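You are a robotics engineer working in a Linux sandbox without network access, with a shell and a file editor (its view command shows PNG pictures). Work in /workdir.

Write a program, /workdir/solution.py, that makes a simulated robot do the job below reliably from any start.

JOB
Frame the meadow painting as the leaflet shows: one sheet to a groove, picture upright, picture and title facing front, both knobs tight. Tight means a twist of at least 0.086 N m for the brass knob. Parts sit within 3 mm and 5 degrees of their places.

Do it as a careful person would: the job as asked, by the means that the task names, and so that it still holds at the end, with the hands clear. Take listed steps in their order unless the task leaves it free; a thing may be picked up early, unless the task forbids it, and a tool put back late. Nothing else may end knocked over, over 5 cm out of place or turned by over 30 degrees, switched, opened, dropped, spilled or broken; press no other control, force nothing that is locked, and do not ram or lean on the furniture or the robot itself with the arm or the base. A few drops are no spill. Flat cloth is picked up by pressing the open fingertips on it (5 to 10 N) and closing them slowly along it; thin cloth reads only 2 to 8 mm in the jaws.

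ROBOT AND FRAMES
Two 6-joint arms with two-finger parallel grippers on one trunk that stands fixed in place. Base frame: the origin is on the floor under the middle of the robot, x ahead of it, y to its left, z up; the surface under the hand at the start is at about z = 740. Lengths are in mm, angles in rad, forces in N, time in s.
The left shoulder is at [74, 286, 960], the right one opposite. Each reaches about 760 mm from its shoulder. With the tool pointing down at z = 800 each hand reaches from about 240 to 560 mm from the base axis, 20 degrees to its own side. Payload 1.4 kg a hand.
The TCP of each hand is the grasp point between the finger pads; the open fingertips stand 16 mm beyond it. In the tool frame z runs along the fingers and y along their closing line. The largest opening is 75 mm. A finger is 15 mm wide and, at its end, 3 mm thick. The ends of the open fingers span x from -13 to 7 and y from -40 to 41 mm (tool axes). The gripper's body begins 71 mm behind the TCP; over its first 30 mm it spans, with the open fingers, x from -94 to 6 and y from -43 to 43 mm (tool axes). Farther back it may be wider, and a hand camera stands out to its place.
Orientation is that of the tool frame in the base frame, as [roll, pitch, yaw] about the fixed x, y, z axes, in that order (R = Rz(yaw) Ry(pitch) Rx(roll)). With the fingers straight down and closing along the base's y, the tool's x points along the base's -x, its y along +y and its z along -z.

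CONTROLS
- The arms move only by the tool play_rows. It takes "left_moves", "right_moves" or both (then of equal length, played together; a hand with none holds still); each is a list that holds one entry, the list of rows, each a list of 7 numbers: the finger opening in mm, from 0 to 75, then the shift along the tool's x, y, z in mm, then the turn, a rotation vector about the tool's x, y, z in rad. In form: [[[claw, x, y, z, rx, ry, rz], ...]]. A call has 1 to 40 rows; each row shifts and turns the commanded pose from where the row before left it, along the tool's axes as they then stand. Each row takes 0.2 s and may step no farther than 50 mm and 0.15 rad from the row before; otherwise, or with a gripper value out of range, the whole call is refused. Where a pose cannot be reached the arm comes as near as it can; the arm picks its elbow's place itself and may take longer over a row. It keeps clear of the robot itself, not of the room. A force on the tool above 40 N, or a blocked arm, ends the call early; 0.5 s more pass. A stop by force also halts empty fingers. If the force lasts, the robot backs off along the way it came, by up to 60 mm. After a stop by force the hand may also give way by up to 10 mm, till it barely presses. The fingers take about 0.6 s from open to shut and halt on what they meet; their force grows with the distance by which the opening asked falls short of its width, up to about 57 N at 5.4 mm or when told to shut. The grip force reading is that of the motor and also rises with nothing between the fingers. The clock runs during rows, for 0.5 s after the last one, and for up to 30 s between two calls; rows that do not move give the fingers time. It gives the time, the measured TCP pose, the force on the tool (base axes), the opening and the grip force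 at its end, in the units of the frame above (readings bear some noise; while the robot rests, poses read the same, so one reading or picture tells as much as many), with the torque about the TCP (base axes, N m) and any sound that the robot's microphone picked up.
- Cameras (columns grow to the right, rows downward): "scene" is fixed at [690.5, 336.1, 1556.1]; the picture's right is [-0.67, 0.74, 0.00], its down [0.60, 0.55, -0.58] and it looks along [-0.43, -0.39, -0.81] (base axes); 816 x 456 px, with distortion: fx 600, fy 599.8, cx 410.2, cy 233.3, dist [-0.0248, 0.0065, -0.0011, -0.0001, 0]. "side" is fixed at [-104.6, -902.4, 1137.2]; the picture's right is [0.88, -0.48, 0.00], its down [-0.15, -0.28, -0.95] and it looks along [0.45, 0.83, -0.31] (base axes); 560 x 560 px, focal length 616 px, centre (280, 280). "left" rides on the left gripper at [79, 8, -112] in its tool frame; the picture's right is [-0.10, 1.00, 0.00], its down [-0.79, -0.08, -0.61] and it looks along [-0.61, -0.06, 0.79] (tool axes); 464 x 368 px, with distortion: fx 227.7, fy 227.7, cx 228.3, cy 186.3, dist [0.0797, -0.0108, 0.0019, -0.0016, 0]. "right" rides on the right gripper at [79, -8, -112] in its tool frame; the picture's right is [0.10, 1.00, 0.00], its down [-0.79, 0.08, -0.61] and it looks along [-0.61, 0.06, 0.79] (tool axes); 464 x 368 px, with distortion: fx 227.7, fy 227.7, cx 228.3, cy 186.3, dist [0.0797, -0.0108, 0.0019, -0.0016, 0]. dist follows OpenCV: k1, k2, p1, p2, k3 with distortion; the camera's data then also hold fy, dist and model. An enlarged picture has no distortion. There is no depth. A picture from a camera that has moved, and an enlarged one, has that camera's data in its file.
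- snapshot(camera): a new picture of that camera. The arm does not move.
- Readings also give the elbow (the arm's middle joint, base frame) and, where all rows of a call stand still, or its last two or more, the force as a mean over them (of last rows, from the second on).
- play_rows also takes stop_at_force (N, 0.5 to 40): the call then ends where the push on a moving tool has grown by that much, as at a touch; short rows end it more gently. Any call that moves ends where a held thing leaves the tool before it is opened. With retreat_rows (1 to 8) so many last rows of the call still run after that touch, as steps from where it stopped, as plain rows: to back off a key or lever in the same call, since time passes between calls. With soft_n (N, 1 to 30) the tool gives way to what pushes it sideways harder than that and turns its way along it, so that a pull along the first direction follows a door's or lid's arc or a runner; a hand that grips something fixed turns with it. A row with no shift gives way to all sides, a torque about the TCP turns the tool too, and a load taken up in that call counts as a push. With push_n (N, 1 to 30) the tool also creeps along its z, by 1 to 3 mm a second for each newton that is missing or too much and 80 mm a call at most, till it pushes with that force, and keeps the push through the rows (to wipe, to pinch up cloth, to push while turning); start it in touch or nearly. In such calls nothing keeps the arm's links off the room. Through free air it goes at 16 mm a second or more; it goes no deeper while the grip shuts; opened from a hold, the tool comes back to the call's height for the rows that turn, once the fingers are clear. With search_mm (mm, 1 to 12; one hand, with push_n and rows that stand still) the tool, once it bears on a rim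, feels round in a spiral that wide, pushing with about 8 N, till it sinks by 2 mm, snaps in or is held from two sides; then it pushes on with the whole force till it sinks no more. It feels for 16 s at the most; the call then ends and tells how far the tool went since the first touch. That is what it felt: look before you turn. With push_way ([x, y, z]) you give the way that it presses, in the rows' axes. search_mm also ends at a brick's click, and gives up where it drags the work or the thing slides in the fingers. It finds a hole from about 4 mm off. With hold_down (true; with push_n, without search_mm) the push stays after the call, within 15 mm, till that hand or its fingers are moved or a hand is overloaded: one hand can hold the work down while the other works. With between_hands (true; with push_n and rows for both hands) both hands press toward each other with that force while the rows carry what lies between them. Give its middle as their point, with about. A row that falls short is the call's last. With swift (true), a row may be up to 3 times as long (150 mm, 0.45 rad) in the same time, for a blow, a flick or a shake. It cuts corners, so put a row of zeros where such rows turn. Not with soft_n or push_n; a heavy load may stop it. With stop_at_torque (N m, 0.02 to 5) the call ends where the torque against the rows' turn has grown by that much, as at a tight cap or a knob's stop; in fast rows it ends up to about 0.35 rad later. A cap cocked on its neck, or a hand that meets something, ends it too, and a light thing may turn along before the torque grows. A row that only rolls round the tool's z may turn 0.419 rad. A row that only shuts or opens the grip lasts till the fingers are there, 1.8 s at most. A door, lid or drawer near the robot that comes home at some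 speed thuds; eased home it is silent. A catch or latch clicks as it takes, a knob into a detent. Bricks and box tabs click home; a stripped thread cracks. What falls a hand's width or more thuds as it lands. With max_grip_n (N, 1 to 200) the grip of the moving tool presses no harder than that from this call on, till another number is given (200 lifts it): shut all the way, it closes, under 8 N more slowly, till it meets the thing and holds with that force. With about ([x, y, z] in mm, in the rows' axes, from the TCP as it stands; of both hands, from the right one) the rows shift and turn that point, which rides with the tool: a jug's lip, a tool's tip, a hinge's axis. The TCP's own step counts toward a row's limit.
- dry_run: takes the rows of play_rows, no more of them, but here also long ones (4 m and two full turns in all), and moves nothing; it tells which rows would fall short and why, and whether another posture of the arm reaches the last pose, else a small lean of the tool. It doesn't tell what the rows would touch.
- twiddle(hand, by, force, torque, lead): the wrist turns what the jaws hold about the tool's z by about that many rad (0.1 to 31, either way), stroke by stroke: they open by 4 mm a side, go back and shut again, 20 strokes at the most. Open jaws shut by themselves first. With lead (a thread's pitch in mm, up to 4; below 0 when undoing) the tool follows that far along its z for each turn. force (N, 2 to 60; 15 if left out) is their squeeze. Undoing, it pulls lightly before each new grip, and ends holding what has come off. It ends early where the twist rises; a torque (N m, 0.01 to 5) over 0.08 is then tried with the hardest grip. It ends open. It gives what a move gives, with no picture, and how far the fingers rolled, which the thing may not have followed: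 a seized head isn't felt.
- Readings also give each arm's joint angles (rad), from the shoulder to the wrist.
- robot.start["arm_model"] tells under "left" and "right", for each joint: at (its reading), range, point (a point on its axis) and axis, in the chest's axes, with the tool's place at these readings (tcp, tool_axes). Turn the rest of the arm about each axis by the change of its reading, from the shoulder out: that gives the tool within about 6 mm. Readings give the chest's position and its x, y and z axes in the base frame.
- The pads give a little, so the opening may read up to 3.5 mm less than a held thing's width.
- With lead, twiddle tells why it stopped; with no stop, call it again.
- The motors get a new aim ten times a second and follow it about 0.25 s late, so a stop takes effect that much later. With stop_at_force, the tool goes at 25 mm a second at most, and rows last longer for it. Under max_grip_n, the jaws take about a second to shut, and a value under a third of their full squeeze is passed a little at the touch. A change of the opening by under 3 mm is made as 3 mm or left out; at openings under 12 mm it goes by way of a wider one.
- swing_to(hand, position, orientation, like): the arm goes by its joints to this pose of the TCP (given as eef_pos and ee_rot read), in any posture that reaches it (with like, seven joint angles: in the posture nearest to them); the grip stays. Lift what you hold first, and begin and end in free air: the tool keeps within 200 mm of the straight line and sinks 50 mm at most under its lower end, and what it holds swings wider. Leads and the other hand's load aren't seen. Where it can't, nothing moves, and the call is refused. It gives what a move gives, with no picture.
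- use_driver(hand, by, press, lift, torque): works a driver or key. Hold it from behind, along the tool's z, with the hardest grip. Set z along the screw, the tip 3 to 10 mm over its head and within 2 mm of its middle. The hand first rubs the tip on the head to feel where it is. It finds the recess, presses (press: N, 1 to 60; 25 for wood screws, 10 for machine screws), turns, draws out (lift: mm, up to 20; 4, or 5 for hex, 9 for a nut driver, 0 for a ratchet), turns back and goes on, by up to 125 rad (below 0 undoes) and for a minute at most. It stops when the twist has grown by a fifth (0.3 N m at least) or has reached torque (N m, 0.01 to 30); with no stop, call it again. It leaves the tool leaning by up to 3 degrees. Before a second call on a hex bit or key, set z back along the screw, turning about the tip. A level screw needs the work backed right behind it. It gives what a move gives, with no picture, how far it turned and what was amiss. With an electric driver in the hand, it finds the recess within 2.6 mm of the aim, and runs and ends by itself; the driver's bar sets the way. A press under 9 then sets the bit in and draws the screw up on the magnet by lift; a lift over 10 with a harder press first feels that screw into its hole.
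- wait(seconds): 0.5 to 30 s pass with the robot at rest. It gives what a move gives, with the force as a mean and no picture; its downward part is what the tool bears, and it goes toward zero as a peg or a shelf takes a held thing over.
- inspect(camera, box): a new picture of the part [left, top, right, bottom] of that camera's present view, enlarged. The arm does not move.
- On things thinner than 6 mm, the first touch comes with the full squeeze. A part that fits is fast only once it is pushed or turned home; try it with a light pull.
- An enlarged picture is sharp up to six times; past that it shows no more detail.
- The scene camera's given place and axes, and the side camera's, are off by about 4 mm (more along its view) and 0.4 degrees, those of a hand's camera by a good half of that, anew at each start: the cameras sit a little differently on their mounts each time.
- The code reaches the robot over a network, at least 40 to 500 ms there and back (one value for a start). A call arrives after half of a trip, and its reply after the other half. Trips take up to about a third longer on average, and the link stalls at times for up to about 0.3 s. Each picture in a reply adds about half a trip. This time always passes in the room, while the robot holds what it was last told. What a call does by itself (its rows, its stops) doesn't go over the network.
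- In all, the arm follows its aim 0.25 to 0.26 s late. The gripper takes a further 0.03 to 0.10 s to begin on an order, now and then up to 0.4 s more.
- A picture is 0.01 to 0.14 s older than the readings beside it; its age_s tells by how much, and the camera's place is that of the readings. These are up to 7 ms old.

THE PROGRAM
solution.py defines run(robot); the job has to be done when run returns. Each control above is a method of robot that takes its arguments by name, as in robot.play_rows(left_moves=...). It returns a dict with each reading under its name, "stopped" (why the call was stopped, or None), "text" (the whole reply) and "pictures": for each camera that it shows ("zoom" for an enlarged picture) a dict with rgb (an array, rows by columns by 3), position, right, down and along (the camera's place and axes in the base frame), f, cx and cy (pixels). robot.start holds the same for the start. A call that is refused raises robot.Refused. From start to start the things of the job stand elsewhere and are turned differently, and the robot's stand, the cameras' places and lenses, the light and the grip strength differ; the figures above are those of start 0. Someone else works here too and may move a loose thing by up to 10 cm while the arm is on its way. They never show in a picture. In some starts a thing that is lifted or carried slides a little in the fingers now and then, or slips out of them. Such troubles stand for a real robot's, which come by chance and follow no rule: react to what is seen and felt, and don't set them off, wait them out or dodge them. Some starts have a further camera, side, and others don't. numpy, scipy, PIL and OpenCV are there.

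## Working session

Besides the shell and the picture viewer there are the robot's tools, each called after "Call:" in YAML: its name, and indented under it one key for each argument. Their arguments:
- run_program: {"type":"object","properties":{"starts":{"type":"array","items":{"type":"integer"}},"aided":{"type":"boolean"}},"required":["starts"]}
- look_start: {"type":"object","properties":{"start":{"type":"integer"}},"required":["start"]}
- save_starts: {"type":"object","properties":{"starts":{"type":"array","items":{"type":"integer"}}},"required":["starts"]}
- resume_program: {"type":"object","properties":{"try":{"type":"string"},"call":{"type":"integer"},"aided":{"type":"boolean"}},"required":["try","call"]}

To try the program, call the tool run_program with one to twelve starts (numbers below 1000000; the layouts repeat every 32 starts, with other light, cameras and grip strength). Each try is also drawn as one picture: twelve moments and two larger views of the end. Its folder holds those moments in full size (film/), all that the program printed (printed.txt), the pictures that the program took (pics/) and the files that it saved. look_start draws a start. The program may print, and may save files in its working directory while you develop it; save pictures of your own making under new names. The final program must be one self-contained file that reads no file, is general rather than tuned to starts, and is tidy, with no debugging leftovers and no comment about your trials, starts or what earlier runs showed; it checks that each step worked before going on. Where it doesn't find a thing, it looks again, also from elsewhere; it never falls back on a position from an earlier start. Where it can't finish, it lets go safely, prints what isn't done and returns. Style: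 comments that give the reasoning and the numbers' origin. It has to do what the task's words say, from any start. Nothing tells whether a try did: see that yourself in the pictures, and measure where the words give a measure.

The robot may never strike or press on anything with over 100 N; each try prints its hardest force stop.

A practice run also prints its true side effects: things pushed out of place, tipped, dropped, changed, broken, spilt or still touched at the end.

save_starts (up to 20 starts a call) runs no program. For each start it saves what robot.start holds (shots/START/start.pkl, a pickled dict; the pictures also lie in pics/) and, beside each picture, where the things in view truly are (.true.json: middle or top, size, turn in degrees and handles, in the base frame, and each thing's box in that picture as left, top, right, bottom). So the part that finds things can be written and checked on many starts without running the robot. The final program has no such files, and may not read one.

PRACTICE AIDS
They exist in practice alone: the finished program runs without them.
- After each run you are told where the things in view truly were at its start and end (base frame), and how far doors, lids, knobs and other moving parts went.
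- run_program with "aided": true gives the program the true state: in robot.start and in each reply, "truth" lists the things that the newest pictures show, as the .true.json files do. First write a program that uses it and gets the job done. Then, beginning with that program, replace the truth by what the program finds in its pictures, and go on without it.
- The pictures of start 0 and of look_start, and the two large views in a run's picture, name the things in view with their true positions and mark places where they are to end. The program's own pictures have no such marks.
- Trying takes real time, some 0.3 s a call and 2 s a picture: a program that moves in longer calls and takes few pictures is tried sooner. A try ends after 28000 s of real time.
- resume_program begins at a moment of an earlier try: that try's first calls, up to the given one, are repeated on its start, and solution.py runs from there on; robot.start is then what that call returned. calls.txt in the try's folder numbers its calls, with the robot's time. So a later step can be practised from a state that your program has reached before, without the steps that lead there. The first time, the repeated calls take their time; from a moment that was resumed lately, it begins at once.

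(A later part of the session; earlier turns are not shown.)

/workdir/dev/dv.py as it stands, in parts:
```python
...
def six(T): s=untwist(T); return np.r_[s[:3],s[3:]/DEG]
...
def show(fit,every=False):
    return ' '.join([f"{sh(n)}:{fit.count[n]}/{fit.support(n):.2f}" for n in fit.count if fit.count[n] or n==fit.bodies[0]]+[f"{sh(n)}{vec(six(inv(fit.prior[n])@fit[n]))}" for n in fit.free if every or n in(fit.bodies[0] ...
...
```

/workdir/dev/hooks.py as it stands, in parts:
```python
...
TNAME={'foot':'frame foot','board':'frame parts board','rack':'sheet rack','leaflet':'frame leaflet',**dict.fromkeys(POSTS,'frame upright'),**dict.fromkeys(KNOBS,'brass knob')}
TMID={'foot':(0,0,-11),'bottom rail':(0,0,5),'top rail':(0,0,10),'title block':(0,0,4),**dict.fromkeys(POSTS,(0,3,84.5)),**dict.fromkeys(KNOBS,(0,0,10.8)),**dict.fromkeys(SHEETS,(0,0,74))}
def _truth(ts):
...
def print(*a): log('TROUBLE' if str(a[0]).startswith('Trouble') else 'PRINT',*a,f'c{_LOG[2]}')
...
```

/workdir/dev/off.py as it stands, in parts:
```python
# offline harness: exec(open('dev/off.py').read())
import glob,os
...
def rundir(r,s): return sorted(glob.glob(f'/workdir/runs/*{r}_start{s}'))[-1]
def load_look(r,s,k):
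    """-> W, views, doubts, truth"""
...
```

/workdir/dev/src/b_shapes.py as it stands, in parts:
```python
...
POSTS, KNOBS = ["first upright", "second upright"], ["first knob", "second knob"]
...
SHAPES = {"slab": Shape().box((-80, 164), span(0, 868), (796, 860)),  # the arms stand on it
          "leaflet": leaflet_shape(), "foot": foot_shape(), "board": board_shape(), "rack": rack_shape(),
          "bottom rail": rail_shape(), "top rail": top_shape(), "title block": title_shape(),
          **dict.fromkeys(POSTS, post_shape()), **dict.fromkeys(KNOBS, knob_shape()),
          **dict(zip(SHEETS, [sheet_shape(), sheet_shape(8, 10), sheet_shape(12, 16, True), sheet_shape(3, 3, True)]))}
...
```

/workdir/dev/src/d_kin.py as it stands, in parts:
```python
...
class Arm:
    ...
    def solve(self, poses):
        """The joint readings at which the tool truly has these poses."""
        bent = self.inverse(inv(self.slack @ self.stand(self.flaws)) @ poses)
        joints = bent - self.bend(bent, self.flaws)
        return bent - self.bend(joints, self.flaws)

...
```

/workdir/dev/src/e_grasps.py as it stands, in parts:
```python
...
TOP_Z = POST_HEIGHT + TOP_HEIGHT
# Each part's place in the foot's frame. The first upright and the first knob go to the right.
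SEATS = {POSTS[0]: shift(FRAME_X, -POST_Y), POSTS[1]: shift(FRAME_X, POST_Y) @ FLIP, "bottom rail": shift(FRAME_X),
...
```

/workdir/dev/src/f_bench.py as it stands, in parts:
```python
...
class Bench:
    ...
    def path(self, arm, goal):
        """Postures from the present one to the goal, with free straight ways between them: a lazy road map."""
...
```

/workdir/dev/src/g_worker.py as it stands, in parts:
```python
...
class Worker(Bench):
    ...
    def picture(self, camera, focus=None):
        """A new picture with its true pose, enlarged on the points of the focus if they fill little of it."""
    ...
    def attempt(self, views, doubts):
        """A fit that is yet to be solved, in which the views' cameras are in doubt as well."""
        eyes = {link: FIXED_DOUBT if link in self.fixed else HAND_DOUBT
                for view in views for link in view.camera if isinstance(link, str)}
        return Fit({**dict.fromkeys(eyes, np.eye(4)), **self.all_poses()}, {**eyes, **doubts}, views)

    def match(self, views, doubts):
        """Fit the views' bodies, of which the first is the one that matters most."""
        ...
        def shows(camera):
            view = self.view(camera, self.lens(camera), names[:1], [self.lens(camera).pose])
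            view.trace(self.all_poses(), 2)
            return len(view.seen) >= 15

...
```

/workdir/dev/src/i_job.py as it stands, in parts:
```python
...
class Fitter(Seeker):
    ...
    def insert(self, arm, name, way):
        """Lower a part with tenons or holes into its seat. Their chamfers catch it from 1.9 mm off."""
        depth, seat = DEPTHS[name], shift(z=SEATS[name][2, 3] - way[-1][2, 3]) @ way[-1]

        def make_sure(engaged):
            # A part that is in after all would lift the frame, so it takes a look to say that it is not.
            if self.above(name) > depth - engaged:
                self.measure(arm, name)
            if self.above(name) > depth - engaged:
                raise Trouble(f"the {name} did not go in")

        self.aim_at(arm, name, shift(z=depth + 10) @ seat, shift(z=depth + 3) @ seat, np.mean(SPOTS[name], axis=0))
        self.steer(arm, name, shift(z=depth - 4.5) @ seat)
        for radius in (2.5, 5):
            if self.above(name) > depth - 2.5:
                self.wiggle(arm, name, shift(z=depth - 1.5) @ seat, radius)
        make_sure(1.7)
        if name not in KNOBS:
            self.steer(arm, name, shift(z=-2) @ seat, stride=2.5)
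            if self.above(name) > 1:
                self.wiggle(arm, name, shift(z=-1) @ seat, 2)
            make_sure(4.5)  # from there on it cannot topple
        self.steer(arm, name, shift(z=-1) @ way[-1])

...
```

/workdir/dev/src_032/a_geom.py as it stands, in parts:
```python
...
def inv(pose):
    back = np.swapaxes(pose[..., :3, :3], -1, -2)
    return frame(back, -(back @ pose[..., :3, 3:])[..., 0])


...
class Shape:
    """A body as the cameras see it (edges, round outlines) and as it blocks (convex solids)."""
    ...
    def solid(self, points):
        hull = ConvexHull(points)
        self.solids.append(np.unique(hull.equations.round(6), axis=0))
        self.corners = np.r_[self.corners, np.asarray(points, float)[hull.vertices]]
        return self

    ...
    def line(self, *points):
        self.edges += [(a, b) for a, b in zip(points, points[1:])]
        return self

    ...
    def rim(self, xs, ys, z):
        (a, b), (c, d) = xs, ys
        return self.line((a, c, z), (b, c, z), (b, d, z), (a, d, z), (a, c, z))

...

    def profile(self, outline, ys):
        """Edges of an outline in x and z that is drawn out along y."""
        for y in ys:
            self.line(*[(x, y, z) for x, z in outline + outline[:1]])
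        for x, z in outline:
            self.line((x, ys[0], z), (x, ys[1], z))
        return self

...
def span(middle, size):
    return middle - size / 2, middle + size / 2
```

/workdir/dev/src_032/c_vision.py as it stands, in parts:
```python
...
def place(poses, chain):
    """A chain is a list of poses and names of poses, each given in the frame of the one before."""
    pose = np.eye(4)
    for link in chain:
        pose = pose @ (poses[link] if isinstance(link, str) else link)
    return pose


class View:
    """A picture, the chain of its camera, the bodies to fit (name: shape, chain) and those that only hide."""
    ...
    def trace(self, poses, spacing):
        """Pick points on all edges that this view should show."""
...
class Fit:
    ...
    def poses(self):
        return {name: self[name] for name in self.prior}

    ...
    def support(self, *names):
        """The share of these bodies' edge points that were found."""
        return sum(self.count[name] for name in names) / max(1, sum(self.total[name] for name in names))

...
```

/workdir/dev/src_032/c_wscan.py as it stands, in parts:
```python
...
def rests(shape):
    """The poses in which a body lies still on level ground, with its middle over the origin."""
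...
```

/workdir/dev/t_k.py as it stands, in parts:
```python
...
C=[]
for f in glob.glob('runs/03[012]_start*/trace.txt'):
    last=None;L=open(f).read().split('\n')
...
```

View /workdir/m0.png

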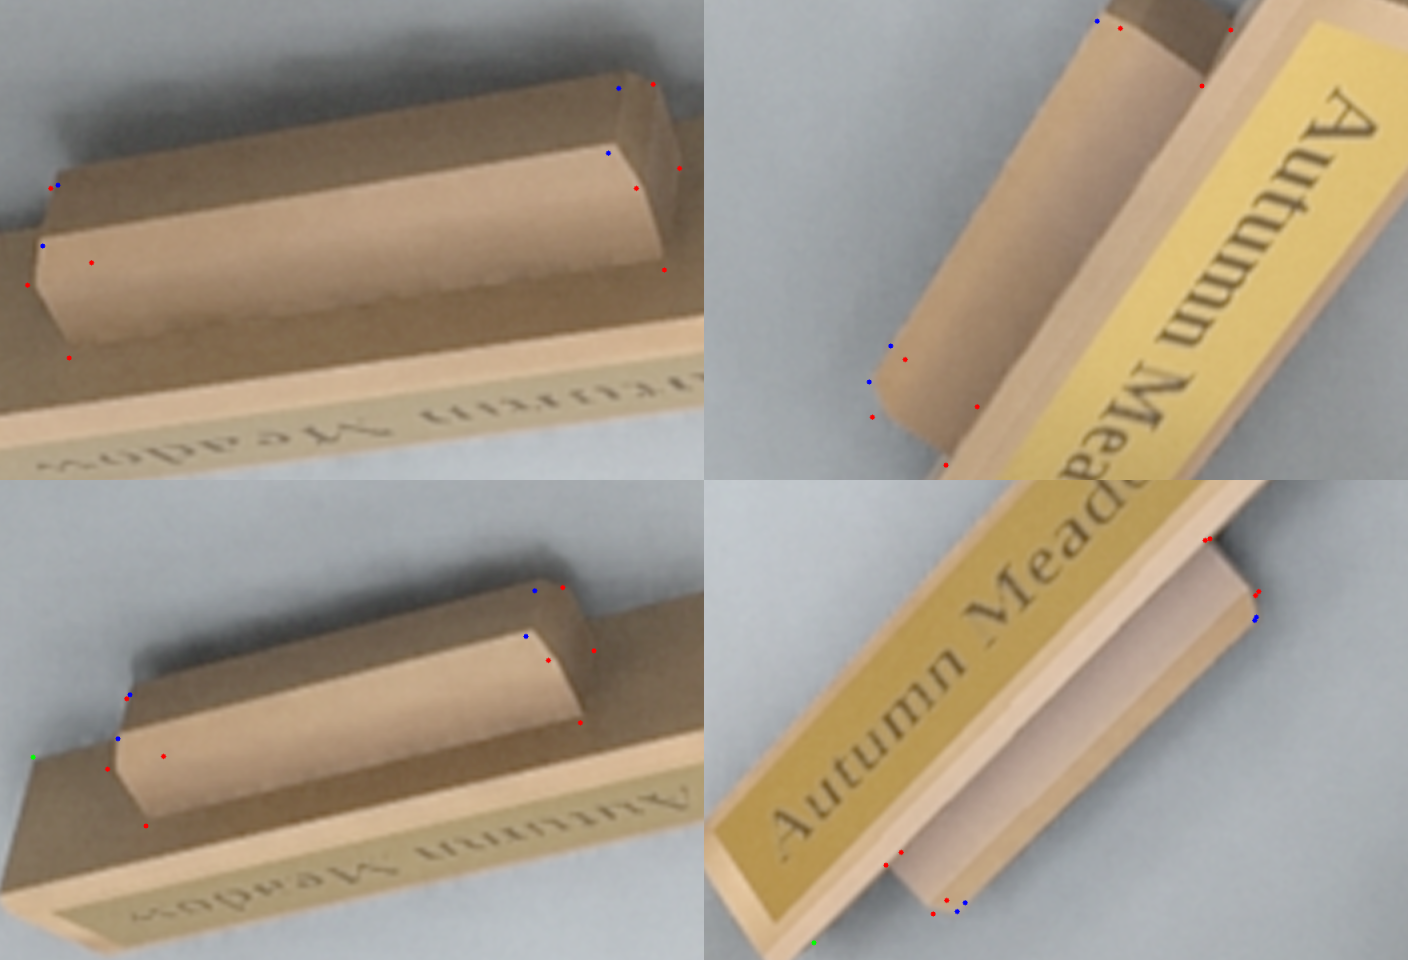

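```bash
cd /workdir; . dev/env; cat > /tmp/t8.py <<'EOF'
exec(open('dev/off.py').read())
def tenon(self,x,y,depth,L=3,ins=1.2,x0=0):
    for a,b in itertools.product((-1,1),repeat=2): self.line((x0+a*x,b*y,0),(x0+a*x,b*y,L-depth),(x0+a*(x-ins),b*(y-ins),-depth))
    self.rim(span(x0,2*x),(-y,y),0).rim(span(x0,2*(x-ins)),span(0,2*(y-ins)),-depth)
    return self.solid([(x0+a*(x-l),b*(y-l),z) for a,b in itertools.product((-1,1),repeat=2) for l,z in((0,0),(0,L-depth),(ins,-depth))])
def go(n,maker,p0,looks):
    Shape.tenon=lambda s,*a:tenon(s,*p0);SHAPES[n]=maker();F=[]
    for r,s,k in looks:
        W,views,doubts,now=load_look(r,s,k)
        if next(iter(views[0].bodies))!=n: continue
        f=W.attempt(views,doubts).solve(n)
        if f.support(n)>.7: F.append(f)
    p=np.array(p0,float)
    def score(p):
        Shape.tenon=lambda s,*a:tenon(s,*p);sh_=maker();tot=[]
        for f in F:
            for v in f.views:
                if v.picture.f/np.linalg.norm((inv(place(f.poses(),v.camera))@place(f.poses(),v.bodies[n][1]))[:3,3])<2: continue
                u=View(v.picture,v.camera,{n:(sh_,v.bodies[n][1])},v.screens);u.trace(f.poses(),3)
                o,w=u.match(1.5);m=u.points[n][:,2]<-.3;tot.append((w*np.exp(-o**2/2/.8**2))[m])
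        return np.concatenate(tot).mean()
    for it in range(2):
        for i in(2,4,0,1,3,5):
            c=[(score(p+d*np.eye(6)[i]),d) for d in np.array([-.6,-.4,-.2,0,.2,.4,.6])*(2 if i==3 else 1)/(1+it)];p[i]+=max(c)[1]
        print(n,len(F),p.round(2),round(max(c)[0],3),flush=True)
def looks(r,s,tag,lim):
    import re
    return [(r,s,int(m[1])) for l in open(rundir(r,s)+'/trace.txt') if (m:=re.match(r'  L(\d+) (le|ri)\+\w\w\+\S+ '+tag,l))][:lim]
w=sys.argv[1]
if w=='t':
    go('title block',title_shape,(4,20,8,3,1.2,0),[('038',7,k) for k in(2,3,5,6,10,14,16)])
    go('bottom rail',rail_shape,(5,30,10,3,1.2,0),sum([looks('032',s,'bottom',3) for s in(0,1,7,14)],[]))
else: go('first upright',post_shape,(11,6,16,3,1.2,0),sum([looks('032',s,'u1',3) for s in(0,1,7,14,8)],[]))
EOF
(timeout 560 python /tmp/t8.py t > /tmp/a.txt 2>&1 & timeout 560 python /tmp/t8.py u > /tmp/b.txt 2>&1; wait); cat /tmp/a.txt /tmp/b.txt
```

```text
title block 7 [ 4.  19.8  8.6  3.   1.4  0.2] 0.463
title block 7 [ 4.  19.8  8.6  2.8  1.2  0.3] 0.507
bottom rail 12 [ 5.2 30.  10.   2.2  1.2 -0.2] 0.459
bottom rail 12 [ 5.2 30.  10.   2.2  1.2 -0.2] 0.459
first upright 14 [11.2  6.  16.2  3.   1.4  0. ] 0.738
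first upright 14 [11.1  6.  16.2  2.8  1.4  0. ] 0.756
```

```bash
cd /workdir; . dev/env; cat > /tmp/e6.py <<'EOF'
import sys;sys.path.insert(0,'dev');from sub import sub
s=open('dev/src/a_geom.py').read()
a=s.index('    def tenon(self');b=s.index('    def profile(self')
s=s[:a]+'''    def tenon(self, x, y, depth):
        """A tenon of these half widths under the origin. Its last 2.8 mm taper by 1.3 mm, from a bend that hardly shows."""
        ribs = [[(a * x, b * y, 0), (a * x, b * y, 2.8 - depth), (a * (x - 1.3), b * (y - 1.3), -depth)]
                for a, b in itertools.product((-1, 1), repeat=2)]
        for rib in ribs:
            self.line(*rib)
        return self.solid(np.concatenate(ribs)).rim((-x, x), (-y, y), 0).rim((1.3 - x, x - 1.3), (1.3 - y, y - 1.3), -depth)

'''+s[b:]
open('dev/src/a_geom.py','w').write(s)
sub('i_job.py','Their chamfers catch it from 1.9 mm off','Their tapers catch it from 1.7 mm off')
EOF
cp -r dev/src /tmp/src_old; (cd /workdir; python dev/reg.py 'LIM=1.6' 032:14:5:60 038:7:12:17 > /tmp/a.txt 2>&1 &) ; sleep 3; python /tmp/e6.py; python dev/reg.py 'LIM=1.6' 032:14:5:60 038:7:12:17 | cut -c1-200; sleep 2; cut -c1-200 /tmp/a.txt; cat > /tmp/t9.py <<'EOF'
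exec(open('dev/off.py').read())
n='title block'
for k in(2,3,4,5,6,7,10):
    W,views,doubts,now=load_look('038',7,k);print(show(W.attempt(views,doubts).solve(n)))
print([[six(p).round() for p in rests(SHAPES[n])] for n in(n,'bottom rail',POSTS[0])])
EOF
python /tmp/t9.py
```

```text
032:14:5:60 22 err[0.5 0.3 2.6] tilt2/3 u2:243/0.84 foot:258/0.79 u2[-0.7 0.5 1.0 0.2 -1.7 0.1] foot[-0.5 0.5 0 0 0 0.1]
032:14:5:60 23 err[0.1 0.7 -1.9] tilt0/1 u2:322/0.80 foot:424/0.91 u1:180/1.00 u2[-0.2 -0.1 0 0 0.2 0.1] foot[-0.1 -0.4 0 0 0 0]
032:14:5:60 25 err[0.7 1.4 -2.0] tilt0/1 u2:333/0.82 foot:414/0.88 u1:180/1.00 u2[-0.1 0 0 0 0 0] foot[-0.2 0.1 0 0 0 0]
032:14:5:60 26 err[0.3 -0.6 -2.0] tilt1/1 u2:242/0.96 foot:537/0.93 u1:167/0.93 u2[0.5 0.6 0 0.4 -0.1 0] foot[0 0.9 0 0 0 -0.2]
032:14:5:60 30 err[0.8 0.7 1.9] tilt38/37 bottom:612/0.72 foot:871/0.90 u1:431/0.89 u2:646/0.92 bottom[-0.4 -2.2 0.9 0.1 0.1 0.1] foot[0.1 -0.7 0 0 0 0]
032:14:5:60 40 err[0.3 -0.7 3.7] tilt1/1 backing:404/0.82 foot:338/0.93 u1:212/0.92 u2:559/0.90 bottom:240/0.98 backing[1.1 3.4 3.0 1.0 -0.3 0] foot[-0.2 0.2 0 0 0 0.1]
032:14:5:60 44 err[0.9 -1.7 0.1] tilt5/4 backing:433/0.89 foot:227/0.89 u1:313/0.92 u2:473/0.90 bottom:323/0.99 backing[0 0.2 0 0 0 0] foot[0 0.2 0 0 0 0]
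032:14:5:60 48 err[0 -1.7 0.3] tilt1/1 meadow:512/0.86 foot:305/0.94 u1:298/0.96 u2:398/0.98 bottom:128/0.92 meadow[0.2 3.2 0.6 0.6 0.1 0.1] foot[-1.0 0.4 0 0 0 0.1]
032:14:5:60 49 err[-0.2 -0.7 2.6] tilt4/5 meadow:514/0.73 foot:249/0.89 u1:348/0.95 u2:400/0.96 bottom:133/0.91 meadow[1.0 -0.5 0.6 -0.2 -0.2 0] foot[0.5 -0.3 0 0 0 -0.1]
032:14:5:60 50 err[-0.2 -0.4 2.0] tilt5/5 meadow:553/0.79 foot:268/0.90 u1:356/0.93 u2:395/0.93 bottom:136/0.92 meadow[0.1 0 0.4 -0.1 0.2 0.1] foot[-0.4 0 0 0 0 0]
032:14:5:60 51 err[-0.1 -0.6 4.3] tilt5/5 meadow:520/0.74 foot:254/0.90 u1:342/0.91 u2:385/0.92 bottom:136/0.93 meadow[-0.2 0.1 1.3 0 0 -0.1] foot[0.2 0.4 0 0 0 0.1]
032:14:5:60 52 err[-1.1 -0.7 4.6] tilt5/5 meadow:522/0.74 foot:268/0.92 u1:344/0.91 u2:393/0.93 bottom:135/0.91 meadow[-0.1 -0.1 0.5 0 0 0] foot[0.1 0.2 0 0 0 0.1]
032:14:5:60 54 err[-0.5 -1.2 1.9] tilt5/5 meadow:540/0.78 foot:297/0.91 u1:360/0.92 u2:404/0.95 bottom:108/0.93 meadow[-0.2 0 1.0 -0.1 0 0.1] foot[-0.2 0.1 0 0 0 -0.1]
032:14:5:60 55 err[-0.3 -1.0 3.3] tilt1/1 meadow:484/0.75 foot:372/0.93 u1:385/0.91 u2:371/0.91 bottom:112/0.91 meadow[-0.1 0.1 0.7 -0.1 0 0] foot[0 -0.1 0 0 0 0]
43 median [ 0.1 -0.1  0.5] rms [0.51 0.75 1.17] 45s
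032:14:5:60 22 err[0.5 0.2 2.7] tilt2/3 u2:259/0.84 foot:263/0.81 u2[-0.7 0.5 1.0 0.2 -1.7 0.1] foot[-0.5 0.6 0 0 0 0.1]
032:14:5:60 23 err[0.1 1.6 -2.2] tilt1/1 u2:334/0.81 foot:406/0.88 u1:180/1.00 u2[-0.1 -0.1 0 0 0.1 0.1] foot[-0.1 -0.7 0 0 0 0]
032:14:5:60 25 err[0.7 1.5 -2.0] tilt0/1 u2:348/0.83 foot:412/0.88 u1:179/0.99 u2[-0.1 0 0 0 0 0] foot[-0.1 0.1 0 0 0 0]
032:14:5:60 26 err[0.3 -0.6 -2.0] tilt1/1 u2:242/0.96 foot:537/0.93 u1:167/0.93 u2[0.5 0.6 0 0.4 -0.1 0] foot[0 0.9 0 0 0 -0.2]
032:14:5:60 30 err[0.8 0.7 1.9] tilt38/37 bottom:612/0.72 foot:871/0.90 u1:431/0.89 u2:646/0.92 bottom[-0.4 -2.2 0.9 0.1 0.1 0.1] foot[0.1 -0.7 0 0 0 0]
032:14:5:60 40 err[0.3 -0.7 3.7] tilt1/1 backing:404/0.82 foot:338/0.93 u1:212/0.92 u2:559/0.90 bottom:240/0.98 backing[1.1 3.4 3.0 1.0 -0.3 0] foot[-0.2 0.2 0 0 0 0.1]
032:14:5:60 44 err[0.9 -1.7 0.1] tilt5/4 backing:433/0.89 foot:227/0.89 u1:313/0.92 u2:473/0.90 bottom:323/0.99 backing[0 0.2 0 0 0 0] foot[0 0.2 0 0 0 0]
032:14:5:60 48 err[0 -1.7 0.3] tilt1/1 meadow:512/0.86 foot:305/0.94 u1:298/0.96 u2:398/0.98 bottom:128/0.92 meadow[0.2 3.2 0.6 0.6 0.1 0.1] foot[-1.0 0.4 0 0 0 0.1]
032:14:5:60 49 err[-0.2 -0.7 2.6] tilt4/5 meadow:514/0.73 foot:249/0.89 u1:348/0.95 u2:400/0.96 bottom:133/0.91 meadow[1.0 -0.5 0.6 -0.2 -0.2 0] foot[0.5 -0.3 0 0 0 -0.1]
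032:14:5:60 50 err[-0.2 -0.4 2.0] tilt5/5 meadow:553/0.79 foot:268/0.90 u1:356/0.93 u2:395/0.93 bottom:136/0.92 meadow[0.1 0 0.4 -0.1 0.2 0.1] foot[-0.4 0 0 0 0 0]
032:14:5:60 51 err[-0.1 -0.6 4.3] tilt5/5 meadow:520/0.74 foot:254/0.90 u1:342/0.91 u2:385/0.92 bottom:136/0.93 meadow[-0.2 0.1 1.3 0 0 -0.1] foot[0.2 0.4 0 0 0 0.1]
032:14:5:60 52 err[-1.1 -0.7 4.6] tilt5/5 meadow:522/0.74 foot:268/0.92 u1:344/0.91 u2:393/0.93 bottom:135/0.91 meadow[-0.1 -0.1 0.5 0 0 0] foot[0.1 0.2 0 0 0 0.1]
032:14:5:60 54 err[-0.5 -1.2 1.9] tilt5/5 meadow:540/0.78 foot:297/0.91 u1:360/0.92 u2:404/0.95 bottom:108/0.93 meadow[-0.2 0 1.0 -0.1 0 0.1] foot[-0.2 0.1 0 0 0 -0.1]
032:14:5:60 55 err[-0.3 -1.0 3.3] tilt1/1 meadow:484/0.75 foot:372/0.93 u1:385/0.91 u2:371/0.91 bottom:112/0.91 meadow[-0.1 0.1 0.7 -0.1 0 0] foot[0 -0.1 0 0 0 0]
43 median [ 0.1 -0.1  0.5] rms [0.52 0.79 1.17] 45s
title:412/0.72 title[-1.1 0.6 -0.6 0.7 0 0.6]
title:522/0.79 title[-0.1 -0.1 -0.1 0 0 0]
title:185/0.62 title[0.1 -0.1 0.4 0 -0.2 -0.1]
title:439/0.72 title[0 1.4 0.1 0 0 0]
title:453/0.81 title[-0.2 0.1 -0.2 0 0 0]
title:229/0.80 title[0.6 -1.3 0.6 0.1 3.5 -0.3]
title:267/0.91 title[0.6 -0.1 0.2 0 -0.2 0]
[[array([   3.,   -0.,    8.,   -0., -120.,   -0.]), array([-0., -0.,  8., -0.,  0.,  0.]), array([-4., -0.,  8., -0., 90.,  0.])], [array([  5.,  -0.,  16.,  -0., -90.,  -0.]), array([  3.,  -0.,  10.,  -0., -39.,   0.]), array([-0., -0., 10., -0.,  0.,  0.]), array([  -0.,   -0.,   20., -127.,  127.,   -0.]), array([-3., -0., 10., -0., 39.,  0.]), array([-5., -0., 16., -0., 90.,  0.])], [array([ 84.,  -3.,  16.,  -0., -90.,  -0.]), array([-0., 84.,  7., 90.,  0.,  0.]), array([ -0., -84.,  13., -90.,   0.,  -0.]), array([-84.,  -3.,  16.,  -0.,  90.,   0.])]]
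```

```bash
cd /workdir; cat dev/mk.sh; cat dev/sum.sh; wc -l dev/src/*.py
```

```text
#!/bin/bash
# mk.sh [runX|-] [RUN:START:CALL ...]   (several states may be embedded; the matching one is used)
cd /workdir; r=$1; shift; [ "$r" = "-" ] && r=
cat dev/src/[a-z]_*.py dev/dv.py dev/hooks.py ${r:+dev/$r.py} > solution.py
[ -n "$1" ] && python -c "
import base64,zlib,sys,glob
def f(a):
    r,s,c=a.split(':');return base64.b64encode(zlib.compress(open(sorted(glob.glob(f'runs/*{r}*start{s}/state_{c}.pkl')+glob.glob(f'runs/*{r}*start{s}_*/state_{c}.pkl'))[-1],'rb').read()))
print('STATE='+repr([f(a) for a in sys.argv[1:]]))" "$@" >> solution.py
python -m py_compile solution.py
#!/bin/bash
for d in /workdir/runs/$1_start*; do echo -n "== ${d##*_}: "; grep -E "STATE|FAILED|MOVED|REFOUND|STOP|SOUND|TROUBLE|^hand_over|^set_down|^find|^line_up.*True" $d/trace.txt | cut -c1-${2:-120} | sed -E 's/STATE //;s/ call / /;s/^hand_over.*/HO/;s/^set_down.*/SD/;s/^line_up.*/RETRY/' | tr '\n' ';' ; echo; done
   237 dev/src/a_geom.py
   142 dev/src/b_shapes.py
   290 dev/src/c_vision.py
    96 dev/src/c_wscan.py
   160 dev/src/d_kin.py
   153 dev/src/e_grasps.py
   315 dev/src/f_bench.py
   317 dev/src/g_worker.py
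   198 dev/src/h_find.py
   548 dev/src/i_job.py
    10 dev/src/z_run.py
  2466 total
```

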